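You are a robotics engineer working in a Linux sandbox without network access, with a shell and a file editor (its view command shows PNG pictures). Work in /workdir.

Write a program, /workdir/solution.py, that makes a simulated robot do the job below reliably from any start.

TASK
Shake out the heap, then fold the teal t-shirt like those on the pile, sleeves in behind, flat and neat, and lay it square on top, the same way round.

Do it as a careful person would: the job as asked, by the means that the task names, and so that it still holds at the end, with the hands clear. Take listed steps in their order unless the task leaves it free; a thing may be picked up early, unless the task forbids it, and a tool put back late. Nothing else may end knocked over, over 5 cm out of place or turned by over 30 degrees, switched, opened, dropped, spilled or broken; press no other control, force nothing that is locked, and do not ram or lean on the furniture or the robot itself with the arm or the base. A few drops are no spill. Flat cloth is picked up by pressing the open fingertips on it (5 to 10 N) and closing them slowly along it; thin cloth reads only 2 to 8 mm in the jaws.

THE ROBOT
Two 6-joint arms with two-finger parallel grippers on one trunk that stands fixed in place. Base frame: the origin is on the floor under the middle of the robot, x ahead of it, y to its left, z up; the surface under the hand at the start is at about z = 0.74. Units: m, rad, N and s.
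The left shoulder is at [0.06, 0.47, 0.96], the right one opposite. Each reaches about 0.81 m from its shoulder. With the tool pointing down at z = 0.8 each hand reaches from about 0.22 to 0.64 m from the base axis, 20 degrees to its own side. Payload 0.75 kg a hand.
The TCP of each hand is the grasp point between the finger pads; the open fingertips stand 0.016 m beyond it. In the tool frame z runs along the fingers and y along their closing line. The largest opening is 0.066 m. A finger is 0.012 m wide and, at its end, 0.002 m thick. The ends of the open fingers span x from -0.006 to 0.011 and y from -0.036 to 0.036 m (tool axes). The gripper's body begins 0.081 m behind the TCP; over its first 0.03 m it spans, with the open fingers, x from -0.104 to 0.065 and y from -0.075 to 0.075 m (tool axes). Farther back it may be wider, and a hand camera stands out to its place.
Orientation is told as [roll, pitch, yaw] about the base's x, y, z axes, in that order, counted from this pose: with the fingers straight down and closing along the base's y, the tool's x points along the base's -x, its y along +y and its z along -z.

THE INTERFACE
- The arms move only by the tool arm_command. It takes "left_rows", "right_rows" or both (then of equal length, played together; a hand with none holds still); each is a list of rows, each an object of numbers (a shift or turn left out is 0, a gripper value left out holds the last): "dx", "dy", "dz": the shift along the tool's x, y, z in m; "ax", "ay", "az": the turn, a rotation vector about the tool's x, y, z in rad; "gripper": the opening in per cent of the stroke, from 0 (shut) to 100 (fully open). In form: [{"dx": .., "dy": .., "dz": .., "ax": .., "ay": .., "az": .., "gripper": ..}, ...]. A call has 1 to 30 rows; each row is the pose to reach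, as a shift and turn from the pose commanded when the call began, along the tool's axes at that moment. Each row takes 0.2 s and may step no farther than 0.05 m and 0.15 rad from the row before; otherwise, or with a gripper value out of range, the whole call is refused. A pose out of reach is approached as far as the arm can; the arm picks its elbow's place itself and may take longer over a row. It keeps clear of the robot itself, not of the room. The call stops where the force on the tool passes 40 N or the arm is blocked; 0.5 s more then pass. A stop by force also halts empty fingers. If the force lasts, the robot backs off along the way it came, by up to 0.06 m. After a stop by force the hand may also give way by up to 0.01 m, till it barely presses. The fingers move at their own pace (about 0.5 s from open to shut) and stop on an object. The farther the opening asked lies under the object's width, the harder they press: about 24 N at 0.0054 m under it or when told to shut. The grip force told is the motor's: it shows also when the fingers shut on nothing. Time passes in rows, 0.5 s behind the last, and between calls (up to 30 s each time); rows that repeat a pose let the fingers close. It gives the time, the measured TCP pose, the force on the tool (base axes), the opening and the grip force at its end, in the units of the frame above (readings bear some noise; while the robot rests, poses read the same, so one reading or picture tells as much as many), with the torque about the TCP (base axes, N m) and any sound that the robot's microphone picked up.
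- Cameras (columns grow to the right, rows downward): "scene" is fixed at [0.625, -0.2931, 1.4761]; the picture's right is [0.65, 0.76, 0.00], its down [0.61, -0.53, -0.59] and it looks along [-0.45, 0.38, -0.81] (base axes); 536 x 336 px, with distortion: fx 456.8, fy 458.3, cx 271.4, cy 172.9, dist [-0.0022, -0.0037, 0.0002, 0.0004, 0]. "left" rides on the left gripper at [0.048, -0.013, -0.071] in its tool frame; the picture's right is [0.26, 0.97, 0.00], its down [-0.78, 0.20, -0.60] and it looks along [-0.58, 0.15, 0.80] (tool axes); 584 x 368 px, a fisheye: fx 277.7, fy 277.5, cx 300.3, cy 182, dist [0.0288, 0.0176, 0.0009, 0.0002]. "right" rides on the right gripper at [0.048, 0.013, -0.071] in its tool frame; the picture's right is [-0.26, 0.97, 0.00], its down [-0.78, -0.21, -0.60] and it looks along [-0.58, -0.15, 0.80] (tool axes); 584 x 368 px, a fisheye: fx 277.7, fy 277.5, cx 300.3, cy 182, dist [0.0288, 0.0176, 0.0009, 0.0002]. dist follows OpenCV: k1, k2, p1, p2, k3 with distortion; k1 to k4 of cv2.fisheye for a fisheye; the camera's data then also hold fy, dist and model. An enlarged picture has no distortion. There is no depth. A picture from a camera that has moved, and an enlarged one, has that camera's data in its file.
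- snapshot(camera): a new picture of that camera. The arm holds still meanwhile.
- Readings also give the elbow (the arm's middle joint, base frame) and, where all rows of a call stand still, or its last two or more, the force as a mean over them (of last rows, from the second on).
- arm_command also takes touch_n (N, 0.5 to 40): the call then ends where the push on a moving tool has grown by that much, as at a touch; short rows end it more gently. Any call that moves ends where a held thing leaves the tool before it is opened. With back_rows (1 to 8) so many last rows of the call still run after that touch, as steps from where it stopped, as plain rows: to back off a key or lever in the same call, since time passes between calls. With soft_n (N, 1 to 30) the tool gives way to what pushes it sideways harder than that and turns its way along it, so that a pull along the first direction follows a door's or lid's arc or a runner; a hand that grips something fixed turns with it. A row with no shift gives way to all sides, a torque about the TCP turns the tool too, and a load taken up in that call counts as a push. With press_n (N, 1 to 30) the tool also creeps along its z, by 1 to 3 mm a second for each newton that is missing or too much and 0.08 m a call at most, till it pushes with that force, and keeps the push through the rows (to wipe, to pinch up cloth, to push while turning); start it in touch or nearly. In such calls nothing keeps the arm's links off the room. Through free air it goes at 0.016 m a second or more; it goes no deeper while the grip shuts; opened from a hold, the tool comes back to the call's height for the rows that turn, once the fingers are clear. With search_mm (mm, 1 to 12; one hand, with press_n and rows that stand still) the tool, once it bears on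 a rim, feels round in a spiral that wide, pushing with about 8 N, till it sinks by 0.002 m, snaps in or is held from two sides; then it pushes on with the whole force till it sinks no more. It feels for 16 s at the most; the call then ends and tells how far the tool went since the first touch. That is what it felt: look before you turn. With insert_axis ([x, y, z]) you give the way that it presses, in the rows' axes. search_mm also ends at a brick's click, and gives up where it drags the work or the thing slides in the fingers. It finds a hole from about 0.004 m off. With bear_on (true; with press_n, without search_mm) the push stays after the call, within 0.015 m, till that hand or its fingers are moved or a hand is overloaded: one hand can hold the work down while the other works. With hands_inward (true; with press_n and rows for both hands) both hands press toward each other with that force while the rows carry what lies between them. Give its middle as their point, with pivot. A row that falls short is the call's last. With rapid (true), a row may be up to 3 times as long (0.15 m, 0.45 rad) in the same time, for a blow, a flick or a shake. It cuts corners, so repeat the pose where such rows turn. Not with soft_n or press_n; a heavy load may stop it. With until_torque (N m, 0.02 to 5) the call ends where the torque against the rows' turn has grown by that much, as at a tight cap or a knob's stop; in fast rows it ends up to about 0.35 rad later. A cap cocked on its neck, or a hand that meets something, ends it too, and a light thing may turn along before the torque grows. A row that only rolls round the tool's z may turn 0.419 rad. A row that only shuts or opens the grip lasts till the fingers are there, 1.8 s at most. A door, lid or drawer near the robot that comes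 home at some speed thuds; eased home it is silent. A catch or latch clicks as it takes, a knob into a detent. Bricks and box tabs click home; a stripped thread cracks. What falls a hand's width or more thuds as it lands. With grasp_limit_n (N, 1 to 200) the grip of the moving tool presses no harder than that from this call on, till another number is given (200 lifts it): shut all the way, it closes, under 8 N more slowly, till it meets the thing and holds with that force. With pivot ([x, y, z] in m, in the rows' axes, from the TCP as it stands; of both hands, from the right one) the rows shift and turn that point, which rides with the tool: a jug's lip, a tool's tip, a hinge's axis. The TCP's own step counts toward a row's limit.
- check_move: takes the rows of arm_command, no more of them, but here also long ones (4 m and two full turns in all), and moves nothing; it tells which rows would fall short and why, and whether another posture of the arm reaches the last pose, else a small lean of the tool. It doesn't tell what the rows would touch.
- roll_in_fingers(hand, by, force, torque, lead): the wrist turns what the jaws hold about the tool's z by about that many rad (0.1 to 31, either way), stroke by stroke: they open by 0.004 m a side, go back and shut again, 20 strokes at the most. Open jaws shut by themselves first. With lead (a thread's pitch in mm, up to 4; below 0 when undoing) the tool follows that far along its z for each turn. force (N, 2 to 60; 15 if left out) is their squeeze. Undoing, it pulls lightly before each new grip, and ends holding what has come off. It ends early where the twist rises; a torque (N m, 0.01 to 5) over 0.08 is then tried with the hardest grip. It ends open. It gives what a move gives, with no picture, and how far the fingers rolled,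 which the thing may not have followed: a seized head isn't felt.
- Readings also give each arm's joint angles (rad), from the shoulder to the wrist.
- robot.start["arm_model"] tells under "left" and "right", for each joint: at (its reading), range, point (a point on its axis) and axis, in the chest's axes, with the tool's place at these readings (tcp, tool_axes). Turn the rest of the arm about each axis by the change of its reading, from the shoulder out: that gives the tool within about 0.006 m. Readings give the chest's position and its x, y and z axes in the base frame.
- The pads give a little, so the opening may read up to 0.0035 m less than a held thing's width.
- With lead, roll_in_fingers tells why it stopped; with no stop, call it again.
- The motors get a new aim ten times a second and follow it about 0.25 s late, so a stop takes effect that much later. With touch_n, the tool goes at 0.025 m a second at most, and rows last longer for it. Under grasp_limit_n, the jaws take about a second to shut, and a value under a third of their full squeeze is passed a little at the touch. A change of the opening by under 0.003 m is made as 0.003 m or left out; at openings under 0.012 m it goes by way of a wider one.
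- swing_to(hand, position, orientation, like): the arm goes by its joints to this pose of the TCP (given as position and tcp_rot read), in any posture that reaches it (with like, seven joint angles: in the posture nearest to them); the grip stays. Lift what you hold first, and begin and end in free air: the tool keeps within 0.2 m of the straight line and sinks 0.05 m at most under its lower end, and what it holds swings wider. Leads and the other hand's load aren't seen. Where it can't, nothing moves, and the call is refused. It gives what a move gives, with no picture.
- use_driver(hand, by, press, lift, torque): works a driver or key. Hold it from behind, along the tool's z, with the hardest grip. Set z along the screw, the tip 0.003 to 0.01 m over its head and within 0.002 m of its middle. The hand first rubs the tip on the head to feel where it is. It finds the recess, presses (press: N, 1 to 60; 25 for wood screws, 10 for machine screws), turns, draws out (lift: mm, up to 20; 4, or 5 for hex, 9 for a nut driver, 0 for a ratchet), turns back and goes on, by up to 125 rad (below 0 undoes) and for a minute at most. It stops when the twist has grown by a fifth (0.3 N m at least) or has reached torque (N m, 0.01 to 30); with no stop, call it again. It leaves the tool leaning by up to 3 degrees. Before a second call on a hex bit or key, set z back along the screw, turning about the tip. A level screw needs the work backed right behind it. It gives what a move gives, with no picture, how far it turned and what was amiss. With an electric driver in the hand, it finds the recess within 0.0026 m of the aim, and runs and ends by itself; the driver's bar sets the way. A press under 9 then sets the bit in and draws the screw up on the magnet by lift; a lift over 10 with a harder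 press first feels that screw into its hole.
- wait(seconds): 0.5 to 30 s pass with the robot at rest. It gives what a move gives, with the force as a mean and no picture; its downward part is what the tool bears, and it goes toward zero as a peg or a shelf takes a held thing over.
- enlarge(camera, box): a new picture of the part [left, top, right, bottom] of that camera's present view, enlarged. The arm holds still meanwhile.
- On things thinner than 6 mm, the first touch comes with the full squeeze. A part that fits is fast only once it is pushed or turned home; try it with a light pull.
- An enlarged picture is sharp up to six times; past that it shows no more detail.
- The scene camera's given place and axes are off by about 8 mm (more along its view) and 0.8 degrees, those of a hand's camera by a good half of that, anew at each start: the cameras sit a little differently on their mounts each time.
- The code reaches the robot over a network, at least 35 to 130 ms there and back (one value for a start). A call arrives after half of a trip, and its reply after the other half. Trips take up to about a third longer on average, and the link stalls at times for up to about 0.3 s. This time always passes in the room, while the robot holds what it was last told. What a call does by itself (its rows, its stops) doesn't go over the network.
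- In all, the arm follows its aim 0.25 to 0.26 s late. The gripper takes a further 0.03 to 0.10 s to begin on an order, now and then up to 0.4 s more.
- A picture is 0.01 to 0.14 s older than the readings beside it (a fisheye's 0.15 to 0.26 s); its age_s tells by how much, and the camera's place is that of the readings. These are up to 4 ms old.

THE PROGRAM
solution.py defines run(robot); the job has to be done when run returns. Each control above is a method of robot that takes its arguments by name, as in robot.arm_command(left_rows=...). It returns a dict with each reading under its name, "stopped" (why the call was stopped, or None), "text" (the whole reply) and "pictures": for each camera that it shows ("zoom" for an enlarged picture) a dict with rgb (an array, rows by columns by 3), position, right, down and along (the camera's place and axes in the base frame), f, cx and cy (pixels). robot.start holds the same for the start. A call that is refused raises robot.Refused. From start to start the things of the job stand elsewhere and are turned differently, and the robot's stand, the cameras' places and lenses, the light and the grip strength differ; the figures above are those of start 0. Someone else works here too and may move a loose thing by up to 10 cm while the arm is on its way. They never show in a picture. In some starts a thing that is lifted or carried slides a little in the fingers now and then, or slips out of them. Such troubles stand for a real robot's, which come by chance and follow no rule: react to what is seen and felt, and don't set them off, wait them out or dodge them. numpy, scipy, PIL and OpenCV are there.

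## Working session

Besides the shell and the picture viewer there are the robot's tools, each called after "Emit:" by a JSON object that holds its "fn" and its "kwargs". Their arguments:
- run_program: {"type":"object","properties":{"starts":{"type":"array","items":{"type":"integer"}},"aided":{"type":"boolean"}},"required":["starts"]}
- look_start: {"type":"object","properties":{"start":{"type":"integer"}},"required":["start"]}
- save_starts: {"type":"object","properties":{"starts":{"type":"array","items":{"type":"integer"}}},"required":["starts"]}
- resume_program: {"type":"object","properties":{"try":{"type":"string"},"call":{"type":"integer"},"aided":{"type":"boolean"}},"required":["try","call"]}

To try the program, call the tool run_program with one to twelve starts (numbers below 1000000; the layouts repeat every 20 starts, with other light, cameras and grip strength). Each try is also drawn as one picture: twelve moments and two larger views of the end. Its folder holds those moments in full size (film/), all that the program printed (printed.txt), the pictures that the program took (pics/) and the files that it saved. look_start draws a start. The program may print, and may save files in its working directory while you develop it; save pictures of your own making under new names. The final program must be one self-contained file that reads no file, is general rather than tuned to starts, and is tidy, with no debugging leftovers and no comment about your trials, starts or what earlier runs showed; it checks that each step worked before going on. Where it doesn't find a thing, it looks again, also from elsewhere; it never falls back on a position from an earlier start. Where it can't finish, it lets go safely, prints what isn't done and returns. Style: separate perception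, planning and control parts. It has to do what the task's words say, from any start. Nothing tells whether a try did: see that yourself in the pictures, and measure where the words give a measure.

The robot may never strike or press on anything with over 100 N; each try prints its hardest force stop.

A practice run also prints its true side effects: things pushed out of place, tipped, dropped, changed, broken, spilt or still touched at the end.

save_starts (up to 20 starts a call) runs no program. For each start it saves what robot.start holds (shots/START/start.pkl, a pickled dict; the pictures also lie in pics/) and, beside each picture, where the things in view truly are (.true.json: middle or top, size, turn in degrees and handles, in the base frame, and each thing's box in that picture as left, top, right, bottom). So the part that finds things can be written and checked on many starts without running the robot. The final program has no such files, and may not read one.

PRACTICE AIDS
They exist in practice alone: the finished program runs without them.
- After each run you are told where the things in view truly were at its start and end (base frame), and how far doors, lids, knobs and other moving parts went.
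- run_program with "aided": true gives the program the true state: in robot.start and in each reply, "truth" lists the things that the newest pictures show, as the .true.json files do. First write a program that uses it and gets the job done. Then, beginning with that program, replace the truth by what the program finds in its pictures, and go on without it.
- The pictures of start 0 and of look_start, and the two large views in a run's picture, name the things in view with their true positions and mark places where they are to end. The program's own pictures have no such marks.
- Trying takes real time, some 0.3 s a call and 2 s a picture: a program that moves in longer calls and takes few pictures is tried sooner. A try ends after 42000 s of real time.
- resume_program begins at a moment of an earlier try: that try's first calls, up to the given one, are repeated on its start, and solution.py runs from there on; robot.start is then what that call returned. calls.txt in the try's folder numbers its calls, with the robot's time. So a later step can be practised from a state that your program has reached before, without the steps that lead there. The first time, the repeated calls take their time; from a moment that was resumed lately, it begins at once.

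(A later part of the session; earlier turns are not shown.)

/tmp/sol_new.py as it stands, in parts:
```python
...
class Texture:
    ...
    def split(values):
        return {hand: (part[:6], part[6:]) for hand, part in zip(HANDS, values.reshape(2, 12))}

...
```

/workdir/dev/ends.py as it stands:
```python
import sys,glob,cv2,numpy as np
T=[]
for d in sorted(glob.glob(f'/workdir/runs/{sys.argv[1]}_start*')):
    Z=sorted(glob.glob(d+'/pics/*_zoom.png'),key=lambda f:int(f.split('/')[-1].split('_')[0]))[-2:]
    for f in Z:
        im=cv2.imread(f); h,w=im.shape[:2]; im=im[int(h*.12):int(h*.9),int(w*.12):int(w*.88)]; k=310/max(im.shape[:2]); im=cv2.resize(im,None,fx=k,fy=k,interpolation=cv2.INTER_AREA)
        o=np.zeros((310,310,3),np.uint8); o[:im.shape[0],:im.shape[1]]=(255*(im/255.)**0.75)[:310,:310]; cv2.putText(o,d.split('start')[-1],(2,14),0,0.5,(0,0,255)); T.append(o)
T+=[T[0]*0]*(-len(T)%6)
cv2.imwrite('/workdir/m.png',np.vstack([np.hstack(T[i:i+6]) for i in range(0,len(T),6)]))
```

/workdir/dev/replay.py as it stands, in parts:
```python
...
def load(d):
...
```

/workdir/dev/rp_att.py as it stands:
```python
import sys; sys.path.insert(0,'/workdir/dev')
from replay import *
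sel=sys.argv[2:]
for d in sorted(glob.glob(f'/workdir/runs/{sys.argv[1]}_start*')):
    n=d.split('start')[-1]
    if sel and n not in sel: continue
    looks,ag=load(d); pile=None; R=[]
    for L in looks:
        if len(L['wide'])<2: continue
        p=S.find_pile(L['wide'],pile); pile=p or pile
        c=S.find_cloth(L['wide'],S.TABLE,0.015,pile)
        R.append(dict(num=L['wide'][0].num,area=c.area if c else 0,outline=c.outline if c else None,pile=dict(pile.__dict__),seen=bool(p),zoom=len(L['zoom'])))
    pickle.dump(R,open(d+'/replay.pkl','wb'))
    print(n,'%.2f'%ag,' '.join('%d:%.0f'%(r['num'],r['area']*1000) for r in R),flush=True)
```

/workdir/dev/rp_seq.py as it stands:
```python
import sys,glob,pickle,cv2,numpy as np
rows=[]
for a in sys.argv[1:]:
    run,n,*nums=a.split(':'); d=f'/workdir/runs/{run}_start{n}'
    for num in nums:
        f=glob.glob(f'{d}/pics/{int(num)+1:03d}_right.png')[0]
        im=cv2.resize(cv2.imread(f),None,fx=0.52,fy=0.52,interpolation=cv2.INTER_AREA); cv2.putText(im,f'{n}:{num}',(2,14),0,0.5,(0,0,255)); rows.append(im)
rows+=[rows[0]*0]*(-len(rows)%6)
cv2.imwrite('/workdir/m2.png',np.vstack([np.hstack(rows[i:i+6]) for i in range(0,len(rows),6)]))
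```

Emit:
{"fn": "run_program", "kwargs": {"starts": [1200,2303,3404,4508,5611,6713,7815,8916,10006,11118]}}

```text
start 1200: the program ran to its end; ended at 718 s after 513 calls; force stops 0; side effects: none; picture: runs/069_start1200/film.png
truly, at the start (base frame, m): teal t-shirt middle [0.455, -0.054, 0.771], its own corners (two of the hem, then the upper outer ends) [[0.464, -0.014, 0.741], [0.483, -0.064, 0.742], [0.467, -0.174, 0.741], [0.399, -0.017, 0.741]], the middle of its top edge [0.455, -0.078, 0.783], 20% lying open; folded teal t-shirt middle [0.411, 0.293, 0.771], turned -75.0 degrees; folded teal t-shirt middle [0.421, 0.305, 0.75], turned -78.0 degrees
truly, at the end (base frame, m): teal t-shirt middle [0.394, 0.291, 0.794], its own corners (two of the hem, then the upper outer ends) [[0.454, 0.299, 0.79], [0.462, 0.277, 0.792], [0.405, 0.343, 0.803], [0.443, 0.281, 0.793]], the middle of its top edge [0.506, 0.321, 0.783], 28% lying open
The shirt lies folded on the pile.

start 2303: the program ran to its end; ended at 481 s after 355 calls; force stops 0; side effects: none; picture: runs/069_start2303/film.png
truly, at the start (base frame, m): teal t-shirt middle [0.463, -0.061, 0.772], its own corners (two of the hem, then the upper outer ends) [[0.376, -0.068, 0.742], [0.449, -0.056, 0.741], [0.509, -0.159, 0.741], [0.405, 0.015, 0.741]], the middle of its top edge [0.551, -0.084, 0.742], 21% lying open; folded teal t-shirt middle [0.475, 0.243, 0.771], turned -65.0 degrees; folded teal t-shirt middle [0.482, 0.249, 0.75], turned -68.0 degrees
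truly, at the end (base frame, m): teal t-shirt middle [0.463, 0.233, 0.792], its own corners (two of the hem, then the upper outer ends) [[0.531, 0.256, 0.789], [0.53, 0.237, 0.79], [0.477, 0.273, 0.795], [0.49, 0.242, 0.79]], the middle of its top edge [0.574, 0.277, 0.783], 31% lying open
The shirt lies folded on the pile.

start 3404: the program ran to its end; ended at 522 s after 378 calls; force stops 0; side effects: none; picture: runs/069_start3404/film.png
truly, at the start (base frame, m): teal t-shirt middle [0.455, -0.054, 0.771], its own corners (two of the hem, then the upper outer ends) [[0.464, -0.014, 0.741], [0.483, -0.064, 0.742], [0.467, -0.174, 0.741], [0.399, -0.017, 0.741]], the middle of its top edge [0.455, -0.078, 0.783], 20% lying open; folded teal t-shirt middle [0.432, 0.277, 0.771], turned -71.0 degrees; folded teal t-shirt middle [0.441, 0.287, 0.75], turned -74.0 degrees
truly, at the end (base frame, m): teal t-shirt middle [0.414, 0.271, 0.793], its own corners (two of the hem, then the upper outer ends) [[0.488, 0.296, 0.789], [0.498, 0.261, 0.791], [0.418, 0.322, 0.796], [0.436, 0.279, 0.792]], the middle of its top edge [0.521, 0.303, 0.79], 28% lying open
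The shirt lies folded on the pile.

start 4508: the program ran to its end; ended at 434 s after 311 calls; force stops 0; side effects: none; picture: runs/069_start4508/film.png
truly, at the start (base frame, m): teal t-shirt middle [0.467, -0.079, 0.772], its own corners (two of the hem, then the upper outer ends) [[0.554, -0.072, 0.742], [0.481, -0.084, 0.741], [0.421, 0.019, 0.741], [0.525, -0.155, 0.741]], the middle of its top edge [0.379, -0.056, 0.742], 21% lying open; folded teal t-shirt middle [0.437, 0.271, 0.771], turned -104.0 degrees; folded teal t-shirt middle [0.447, 0.27, 0.75], turned -106.0 degrees
truly, at the end (base frame, m): teal t-shirt middle [0.422, 0.264, 0.793], its own corners (two of the hem, then the upper outer ends) [[0.494, 0.261, 0.797], [0.47, 0.229, 0.792], [0.453, 0.304, 0.796], [0.453, 0.253, 0.789]], the middle of its top edge [0.53, 0.231, 0.783], 29% lying open
The shirt lies folded on the pile.

start 5611: the program ran to its end; ended at 839 s after 595 calls; force stops 0; side effects: none; picture: runs/069_start5611/film.png
truly, at the start (base frame, m): teal t-shirt middle [0.464, -0.061, 0.772], its own corners (two of the hem, then the upper outer ends) [[0.376, -0.068, 0.742], [0.449, -0.056, 0.741], [0.509, -0.159, 0.741], [0.405, 0.015, 0.741]], the middle of its top edge [0.551, -0.084, 0.742], 21% lying open; folded teal t-shirt middle [0.416, 0.291, 0.771], turned -77.0 degrees; folded teal t-shirt middle [0.426, 0.304, 0.75], turned -80.0 degrees
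truly, at the end (base frame, m): teal t-shirt middle [0.403, 0.286, 0.793], its own corners (two of the hem, then the upper outer ends) [[0.466, 0.313, 0.788], [0.473, 0.248, 0.793], [0.411, 0.327, 0.795], [0.464, 0.273, 0.788]], the middle of its top edge [0.521, 0.311, 0.783], 30% lying open
The shirt lies folded on the pile.

start 6713: the program ran to its end; ended at 755 s after 548 calls; force stops 0; side effects: none; picture: runs/069_start6713/film.png
truly, at the start (base frame, m): teal t-shirt middle [0.455, -0.054, 0.771], its own corners (two of the hem, then the upper outer ends) [[0.464, -0.014, 0.741], [0.483, -0.064, 0.742], [0.467, -0.174, 0.741], [0.399, -0.017, 0.741]], the middle of its top edge [0.455, -0.078, 0.783], 20% lying open; folded teal t-shirt middle [0.429, 0.278, 0.771], turned -105.0 degrees; folded teal t-shirt middle [0.438, 0.279, 0.75], turned -108.0 degrees
truly, at the end (base frame, m): teal t-shirt middle [0.416, 0.255, 0.794], its own corners (two of the hem, then the upper outer ends) [[0.491, 0.235, 0.791], [0.47, 0.204, 0.786], [0.446, 0.299, 0.804], [0.442, 0.259, 0.794]], the middle of its top edge [0.528, 0.229, 0.785], 28% lying open
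The shirt lies folded on the pile.

start 7815: the program ran to its end; ended at 1848 s after 1366 calls; force stops 0; side effects: none; picture: runs/069_start7815/film.png
truly, at the start (base frame, m): teal t-shirt middle [0.455, -0.054, 0.771], its own corners (two of the hem, then the upper outer ends) [[0.464, -0.014, 0.741], [0.483, -0.064, 0.742], [0.467, -0.174, 0.741], [0.399, -0.017, 0.741]], the middle of its top edge [0.455, -0.078, 0.783], 20% lying open; folded teal t-shirt middle [0.473, 0.252, 0.771], turned -106.0 degrees; folded teal t-shirt middle [0.483, 0.253, 0.75], turned -108.0 degrees
truly, at the end (base frame, m): teal t-shirt middle [0.458, 0.253, 0.793], its own corners (two of the hem, then the upper outer ends) [[0.509, 0.224, 0.791], [0.503, 0.193, 0.794], [0.504, 0.289, 0.798], [0.5, 0.228, 0.794]], the middle of its top edge [0.563, 0.219, 0.783], 29% lying open
The shirt lies folded on the pile.

start 8916: the program ran to its end; ended at 941 s after 643 calls; force stops 0; side effects: none; picture: runs/069_start8916/film.png
truly, at the start (base frame, m): teal t-shirt middle [0.455, -0.054, 0.771], its own corners (two of the hem, then the upper outer ends) [[0.464, -0.014, 0.741], [0.483, -0.064, 0.742], [0.467, -0.174, 0.741], [0.399, -0.017, 0.741]], the middle of its top edge [0.455, -0.078, 0.783], 20% lying open; folded teal t-shirt middle [0.426, 0.275, 0.771], turned -112.0 degrees; folded teal t-shirt middle [0.435, 0.279, 0.75], turned -114.0 degrees
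truly, at the end (base frame, m): teal t-shirt middle [0.411, 0.26, 0.794], its own corners (two of the hem, then the upper outer ends) [[0.456, 0.231, 0.79], [0.443, 0.228, 0.787], [0.465, 0.296, 0.797], [0.446, 0.226, 0.792]], the middle of its top edge [0.509, 0.212, 0.787], 28% lying open
The shirt lies folded on the pile.

start 10006: the program ran to its end; ended at 726 s after 532 calls; force stops 0; side effects: none; picture: runs/069_start10006/film.png
truly, at the start (base frame, m): teal t-shirt middle [0.455, -0.054, 0.771], its own corners (two of the hem, then the upper outer ends) [[0.464, -0.014, 0.741], [0.483, -0.064, 0.742], [0.467, -0.174, 0.741], [0.399, -0.017, 0.741]], the middle of its top edge [0.455, -0.078, 0.783], 20% lying open; folded teal t-shirt middle [0.469, 0.288, 0.771], turned -93.0 degrees; folded teal t-shirt middle [0.479, 0.288, 0.75], turned -96.0 degrees
truly, at the end (base frame, m): teal t-shirt middle [0.454, 0.283, 0.794], its own corners (two of the hem, then the upper outer ends) [[0.511, 0.285, 0.792], [0.491, 0.256, 0.789], [0.479, 0.33, 0.795], [0.5, 0.257, 0.79]], the middle of its top edge [0.569, 0.273, 0.794], 26% lying open
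The shirt lies folded on the pile.

start 11118: the program ran to its end; ended at 503 s after 382 calls; force stops 0; side effects: none; picture: runs/069_start11118/film.png
truly, at the start (base frame, m): teal t-shirt middle [0.455, -0.054, 0.771], its own corners (two of the hem, then the upper outer ends) [[0.464, -0.014, 0.741], [0.483, -0.064, 0.742], [0.467, -0.174, 0.741], [0.399, -0.017, 0.741]], the middle of its top edge [0.455, -0.078, 0.783], 20% lying open; folded teal t-shirt middle [0.454, 0.284, 0.771], turned -65.0 degrees; folded teal t-shirt middle [0.461, 0.29, 0.75], turned -68.0 degrees
truly, at the end (base frame, m): teal t-shirt middle [0.432, 0.284, 0.794], its own corners (two of the hem, then the upper outer ends) [[0.479, 0.315, 0.792], [0.492, 0.297, 0.795], [0.429, 0.329, 0.798], [0.467, 0.285, 0.793]], the middle of its top edge [0.53, 0.338, 0.783], 28% lying open
The shirt lies folded on the pile.
```

Emit:
{"fn": "save_starts", "kwargs": {"starts": [1200,2303,3404,4508,5611,6713,7815,8916,10006,11118]}}

```text
shots/1200: start.pkl, pics/000_scene.true.json, pics/000_right.true.json, pics/000_left.true.json
shots/2303: start.pkl, pics/000_scene.true.json, pics/000_right.true.json, pics/000_left.true.json
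shots/3404: start.pkl, pics/000_scene.true.json, pics/000_right.true.json, pics/000_left.true.json
shots/4508: start.pkl, pics/000_scene.true.json, pics/000_right.true.json, pics/000_left.true.json
shots/5611: start.pkl, pics/000_scene.true.json, pics/000_right.true.json, pics/000_left.true.json
shots/6713: start.pkl, pics/000_scene.true.json, pics/000_right.true.json, pics/000_left.true.json
shots/7815: start.pkl, pics/000_scene.true.json, pics/000_right.true.json, pics/000_left.true.json
shots/8916: start.pkl, pics/000_scene.true.json, pics/000_right.true.json, pics/000_left.true.json
shots/10006: start.pkl, pics/000_scene.true.json, pics/000_right.true.json, pics/000_left.true.json
shots/11118: start.pkl, pics/000_scene.true.json, pics/000_right.true.json, pics/000_left.true.json
```

```bash
cd /workdir && ls -d runs/069* && cmp solution.py old/v065_solution.py && cmp solution.py runs/069_start1200/solution.py && echo same
```

```text
runs/069_start10006
runs/069_start11118
runs/069_start1200
runs/069_start2303
runs/069_start3404
runs/069_start4508
runs/069_start5611
runs/069_start6713
runs/069_start7815
runs/069_start8916
same
```

```bash
cd /workdir && (python3 dev/measure.py 069 1200 2303 3404 4508 5611 > /tmp/a.txt 2>&1 & python3 dev/measure.py 069 6713 7815 8916 10006 11118 > /tmp/b.txt 2>&1; wait); cat /tmp/a.txt /tmp/b.txt; python3 dev/ends.py 069; (python3 dev/rp_att.py 069 1200 2303 3404 4508 5611 6713 > /tmp/c.txt 2>&1 & python3 dev/rp_att.py 069 7815 8916 10006 11118 > /tmp/d.txt 2>&1; wait); cat /tmp/c.txt /tmp/d.txt
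```

```text
1200 pile [210 175] table [221 177] on [220 178] end [222 178] shift by print [0 5] turn -1.0 corner 8 out 10 sticks 5 collar 0.60 1 print 2 0.96 pushed [ -8 -85] left [-6  1] 1.9
2303 pile [213 175] table [220 192] on [221 189] end [221 189] shift by print [-2  6] turn 0.9 corner 11 out 12 sticks 5 collar 0.70 7 print 2 1.00 pushed [-67 -33] left [ -1 -11] 1.9
3404 pile [209 174] table [215 179] on [209 183] end [212 182] shift by print [1 3] turn -0.1 corner 7 out 10 sticks 3 collar 0.84 4 print 5 0.95 pushed [-36 -73] left [-11  -5] 2.0
4508 pile [210 174] table [218 181] on [218 189] end [216 190] shift by print [-6  8] turn -2.0 corner 17 out 21 sticks 5 collar 0.72 1 print 6 1.01 pushed [-34 -10] left [ -3 -12] -0.5
5611 pile [210 172] table [233 176] on [222 181] end [223 180] shift by print [-2  0] turn 2.2 corner 13 out 15 sticks 6 collar 0.70 2 print 3 1.00 pushed [ 17 -74] left [-2 -5] 1.0
10006 pile [208 172] table [220 161] on [223 166] end [224 166] shift by print [-6  0] turn -1.7 corner 13 out 14 sticks 9 collar 0.69 12 print 0 1.03 pushed [-70 -69] left [-3 -8] -0.2
11118 pile [210 172] table [218 172] on [213 173] end [218 172] shift by print [-4  7] turn -1.4 corner 7 out 10 sticks 5 collar 0.83 0 print 1 1.05 pushed [-62 -77] left [-13   1] 4.3
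6713 pile [213 174] table [218 171] on [217 184] end [217 184] shift by print [1 4] turn -0.3 corner 8 out 12 sticks 5 collar 0.78 9 print 2 0.98 pushed [ -5 -25] left [ -1 -29] 0.4
7815 pile [211 174] table [217 179] on [215 181] end [216 181] shift by print [-4  4] turn 1.1 corner 6 out 11 sticks 7 collar 0.56 7 print 3 0.98 pushed [-14 -24] left [-6 -3] 0.7
8916 pile [210 172] table [231 171] on [217 177] end [217 177] shift by print [-6  7] turn -4.0 corner 11 out 12 sticks 6 collar 0.80 6 print 3 1.04 pushed [ -6 -22] left [ -5 -23] -4.2
1200 0.90 49:24 66:53 84:54 103:48 120:58 137:46 153:42 172:56 192:85 209:57 224:39 242:91 261:92 279:104 297:119 310:108 323:95 338:105 356:110 374:127 386:115 398:101 413:132 432:93 444:78 457:65 471:31 480:38 493:38 505:38 534:0 545:0 558:0
2303 0.93 48:27 66:36 85:39 105:57 122:39 141:51 160:65 178:104 198:123 225:127 238:112 251:99 266:132 286:93 299:81 312:69 327:33 335:40 349:40 378:0 392:0
3404 0.92 49:25 67:48 86:52 106:93 126:93 145:112 166:117 179:106 192:92 207:120 230:124 242:113 255:97 270:127 289:94 302:76 314:63 329:32 338:37 350:36 363:36 392:0 404:0 416:0
4508 0.90 49:26 66:43 84:53 104:90 125:98 145:102 164:127 176:118 189:105 204:131 224:94 237:79 250:67 265:31 273:37 282:37 293:37 305:37 335:0 346:0
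5611 0.92 49:26 69:41 88:48 108:96 127:110 147:98 167:108 188:127 201:113 212:105 225:131 244:89 257:76 269:64 284:28 292:34 301:34 314:34 344:0 357:0 362:0 365:0 378:12 381:11 396:32 412:53 429:72 446:107 465:108 483:121 495:106 507:90 521:126 540:95 551:81 564:67 578:31 587:39 600:39 629:0 642:0
6713 0.92 49:25 67:50 85:47 105:91 125:112 144:91 162:101 182:128 195:116 210:131 230:99 243:85 256:68 271:34 279:36 288:39 300:39 311:39 341:0 346:0 349:0 363:19 366:19 381:36 397:61 416:87 435:124 452:124 464:113 477:102 491:129 510:92 522:80 535:64 549:30 558:36 566:36 594:0
10006 0.89 49:24 66:48 84:47 104:89 123:91 142:112 161:125 174:113 186:95 200:129 221:94 233:76 246:61 261:29 269:33 274:33 291:37 309:50 327:68 344:97 361:100 379:123 392:110 404:98 419:125 439:92 451:73 464:58 478:29 487:34 499:34 510:34 523:34 552:0 564:0 578:0
11118 0.90 48:23 66:48 85:53 105:91 125:98 144:105 168:126 181:112 196:122 216:125 228:111 241:100 256:130 280:90 292:76 304:61 319:28 327:35 339:35 350:35 364:35 394:0 407:0 420:0
7815 0.91 48:24 65:54 83:55 103:94 124:93 145:106 168:130 181:117 194:106 209:132 235:95 247:82 259:68 274:31 283:34 291:40 303:40 315:40 326:40 356:0 368:0 373:0 376:0 390:19 393:19 407:41 423:66 441:74 457:52 472:44 492:73 511:79 527:69 542:59 559:69 574:52 592:55 607:45 621:48 639:99 657:126 677:132 689:122 703:114 722:116 743:123 754:112 766:99 781:112 800:125 811:114 823:103 838:115 855:117 874:120 886:109 898:89 912:104 930:125 947:125 958:116 970:102 985:122 1003:125 1028:126 1039:110 1051:100 1065:130 1083:96 1094:83 1106:67 1120:34 1128:36 1136:39 1141:39 1157:58 1172:49 1189:100 1206:111 1224:90 1242:113 1260:126 1272:113 1284:93 1298:132 1324:94 1335:80 1347:65 1361:29 1369:33 1377:37 1388:36 1417:0 1428:0
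8916 0.91 49:24 67:53 84:55 105:86 125:97 144:105 164:122 177:112 189:95 204:130 224:94 241:80 254:66 269:30 277:34 286:38 298:38 309:38 339:0 344:0 347:0 361:16 364:16 379:33 407:44 429:92 447:105 465:121 483:120 494:111 506:97 522:119 540:129 558:131 570:117 582:102 596:131 616:89 629:76 641:63 656:30 664:38 693:0
```

View /workdir/m.png

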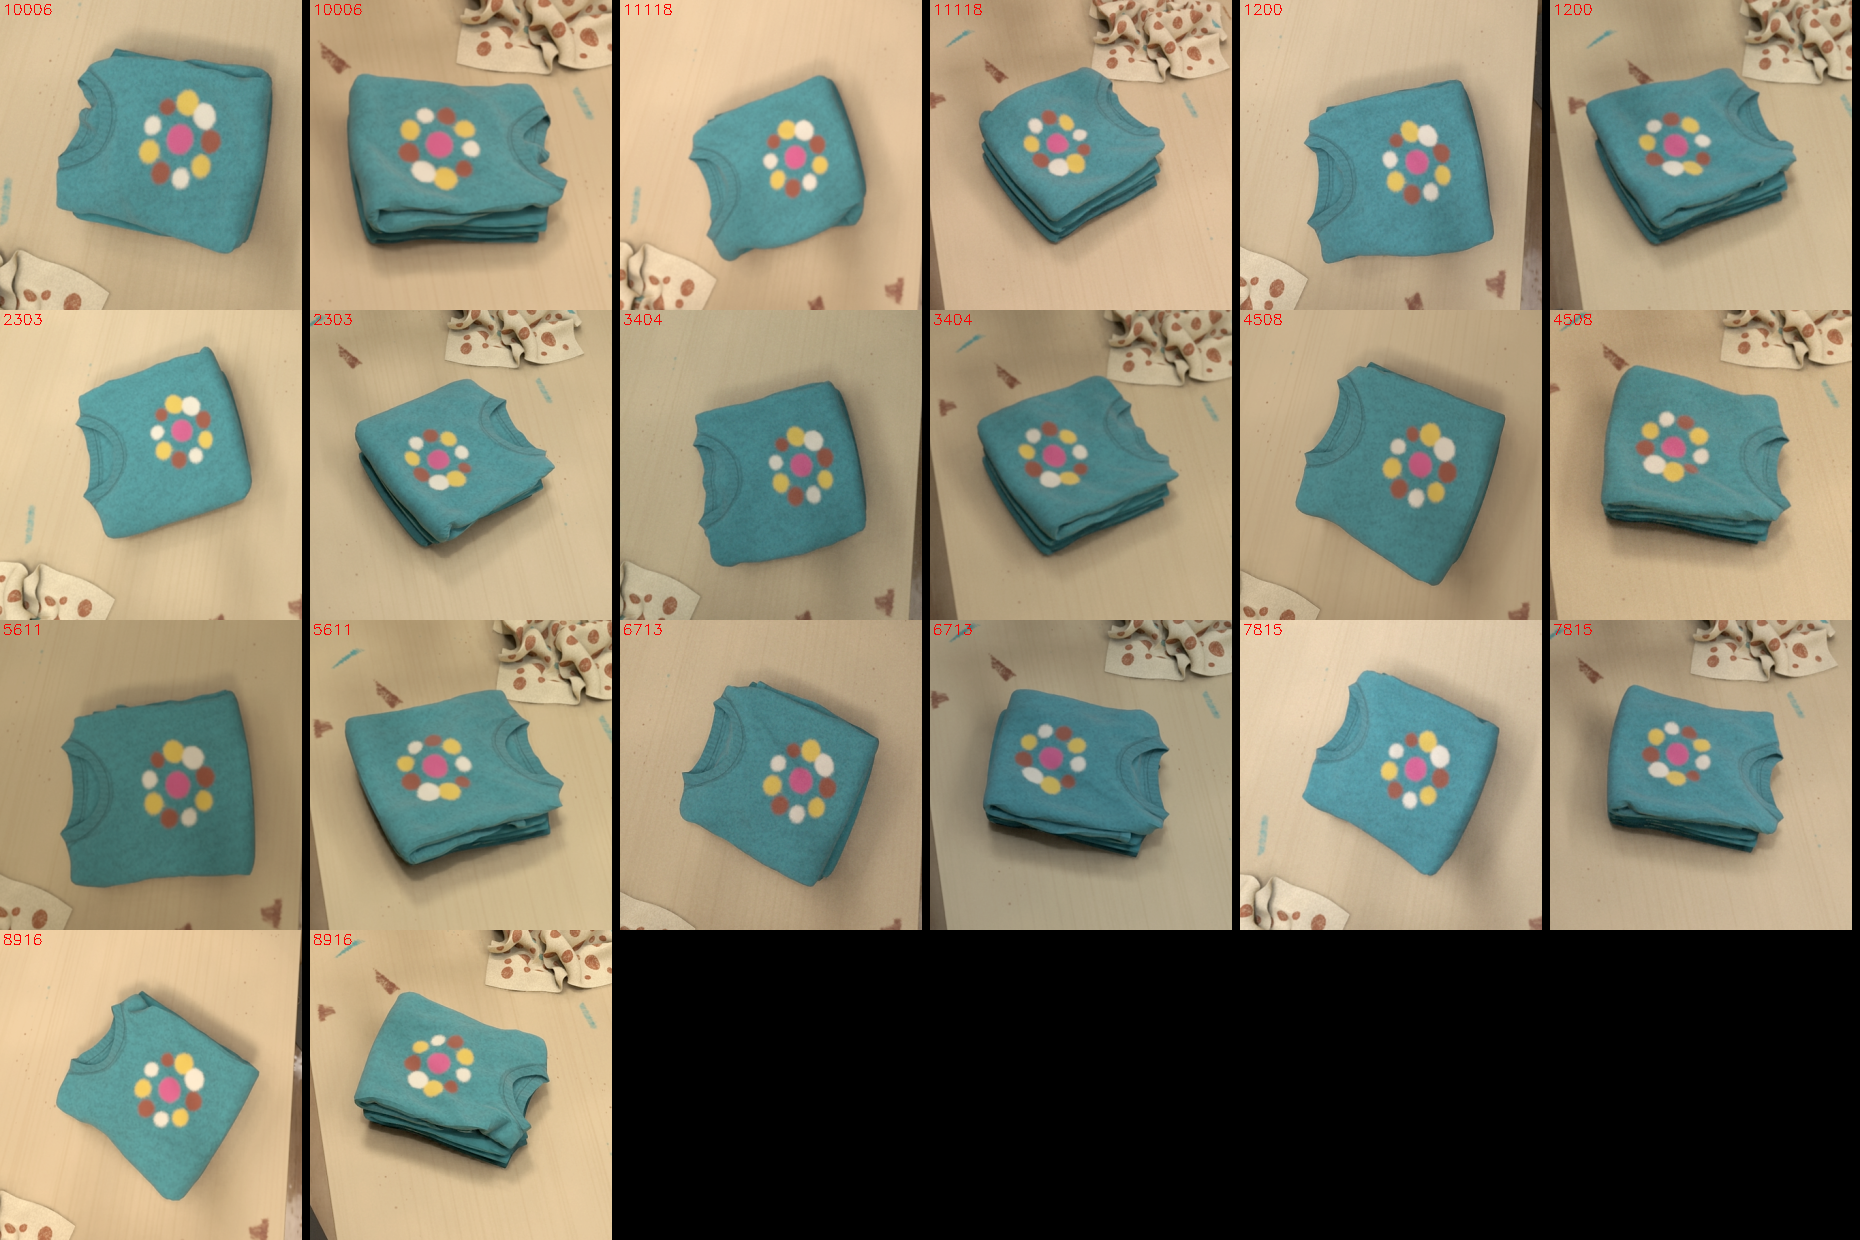

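```bash
cd /workdir && python3 - <<'EOF'
import cv2,numpy as np
cv2.imwrite('/workdir/m1.png',np.vstack([cv2.imread(f'/workdir/dev/end_069_{n}.png') for n in (4508,5611,10006,8916)]))
EOF
python3 dev/rp_seq.py 069:1200:84:103:120:137:153:172:192:209:224 069:2303:105:122:141 069:7815:441:457:472:527:542:559:574:592:607 069:8916:379:407:429
```

```text
(no output)
```

View /workdir/m1.png

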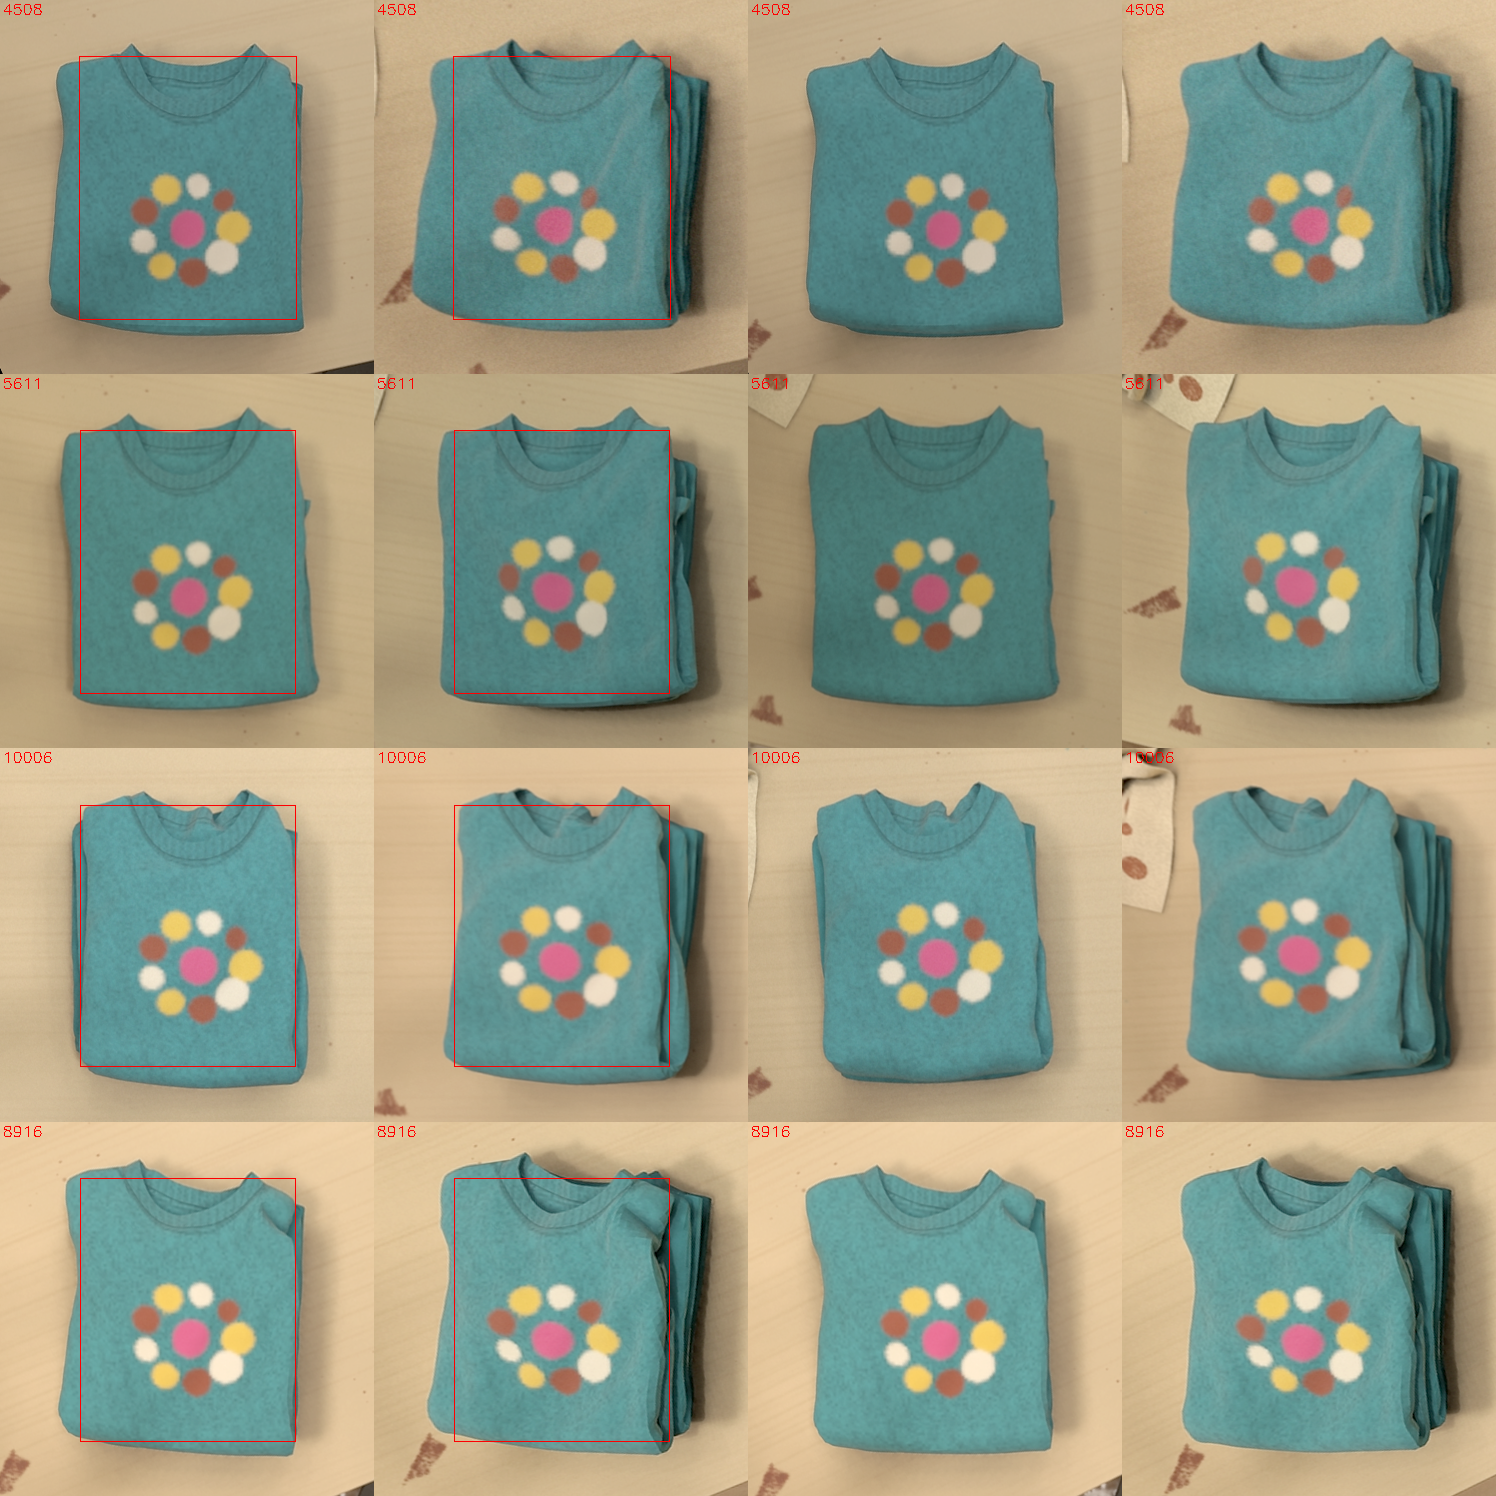

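View /workdir/m2.png

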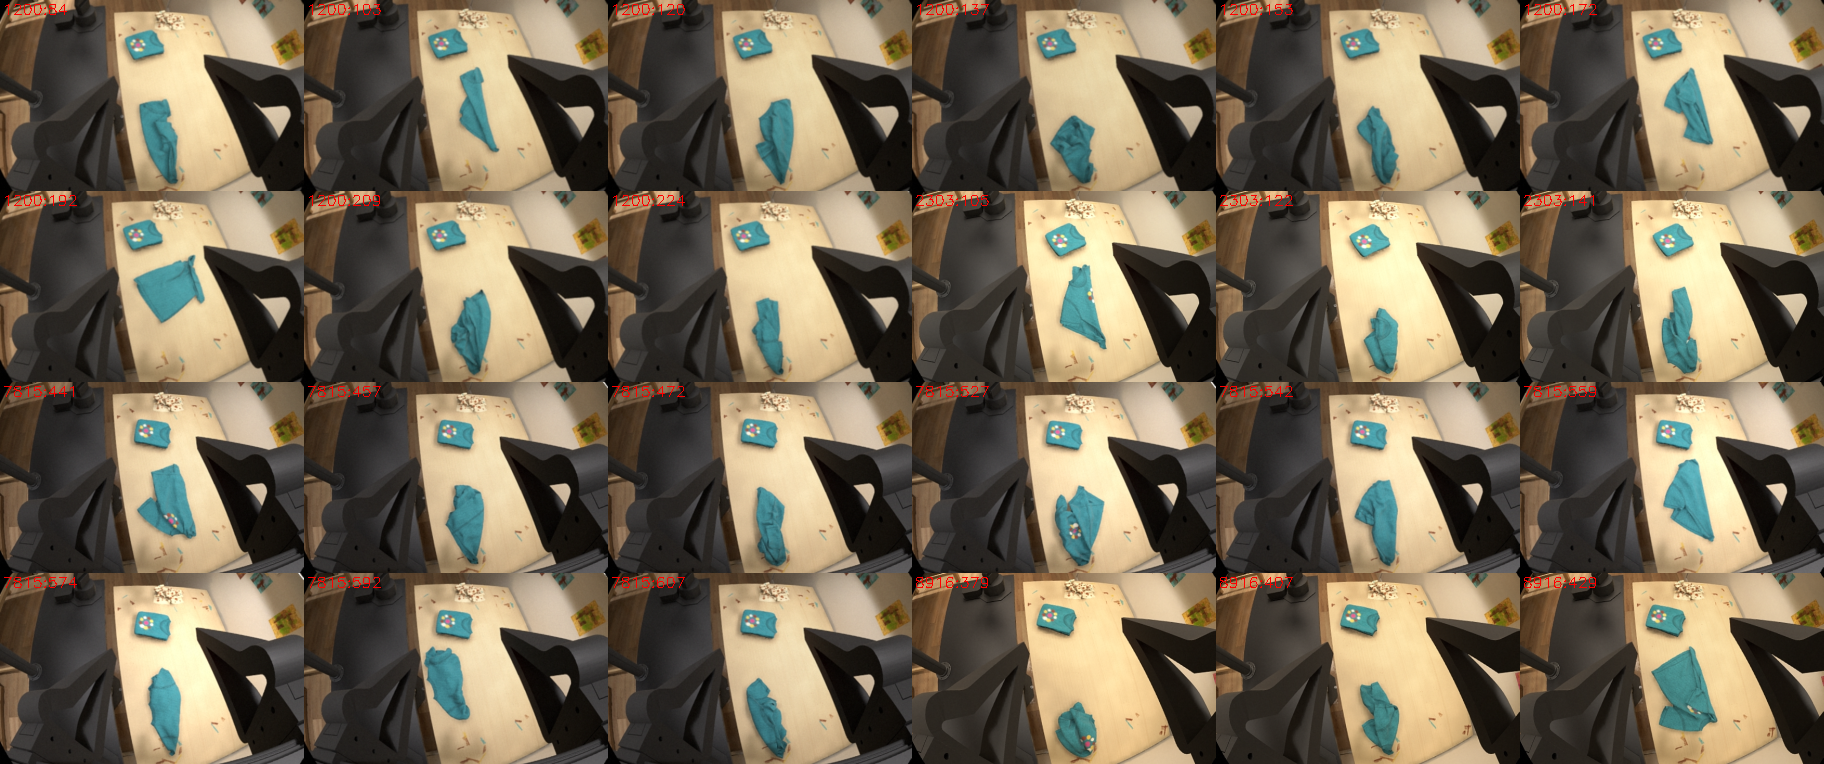

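```bash
cd /workdir && python3 dev/rp_carry.py 069:5611:344 069:6713:341 069:7815:356 069:8916:339; python3 - <<'EOF'
import glob,pickle,numpy as np
for d in sorted(glob.glob('/workdir/runs/06[79]_start*')):
    R=pickle.load(open(d+'/replay.pkl','rb')); h=R[0]['pile']['origin']
    print(d.split('/')[-1],'max pile shift %.0f mm'%(1000*max(np.linalg.norm(r['pile']['origin']-h) for r in R if r['area']>0)))
EOF
```

```text
5611 344 pile [435 202] 12 0.038 [229 163] fill 0.928 out 4 wid 170 cre 1.8 col 0.65 6 pr 6 0.87 op 143 oh 274 
     [220 163] fill 0.963 out 3 wid 168 cre 0.1 col 0.73 1 pr 5 0.98 op 131 oh 22 ['it does not lie square on the pile']
6713 341 pile [423 252] -15 0.038 [219 186] fill 0.944 out 8 wid 198 cre 1.5 col 0.57 2 pr 2 0.91 op 136 oh 309 
     [216 193] fill 0.958 out 6 wid 202 cre 1.1 col 0.74 12 pr 0 0.96 op 134 oh 25 ['it does not lie square on the pile']
7815 356 pile [446 243] -16 0.038 [223 186] fill 0.965 out 8 wid 196 cre 0.3 col 0.65 3 pr 5 0.99 op 136 oh 362 
     [219 186] fill 0.955 out 5 wid 196 cre 0.6 col 0.72 2 pr 4 0.84 op 138 oh 11 []
8916 339 pile [414 258] -21 0.034 [221 180] fill 0.962 out 5 wid 188 cre 0.5 col 0.74 4 pr 9 0.97 op 132 oh 321 
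     [221 187] fill 0.946 out 5 wid 195 cre 3.8 col 0.77 16 pr 2 0.99 op 141 oh 9 ['it is not smooth']
067_start181 max pile shift 66 mm
067_start182 max pile shift 83 mm
067_start185 max pile shift 90 mm
067_start186 max pile shift 95 mm
067_start187 max pile shift 4 mm
067_start189 max pile shift 13 mm
067_start190 max pile shift 116 mm
067_start192 max pile shift 59 mm
067_start194 max pile shift 33 mm
067_start197 max pile shift 83 mm
067_start198 max pile shift 102 mm
067_start199 max pile shift 101 mm
069_start10006 max pile shift 98 mm
069_start11118 max pile shift 99 mm
069_start1200 max pile shift 86 mm
069_start2303 max pile shift 75 mm
069_start3404 max pile shift 82 mm
069_start4508 max pile shift 36 mm
069_start5611 max pile shift 95 mm
069_start6713 max pile shift 26 mm
069_start7815 max pile shift 34 mm
069_start8916 max pile shift 23 mm
```

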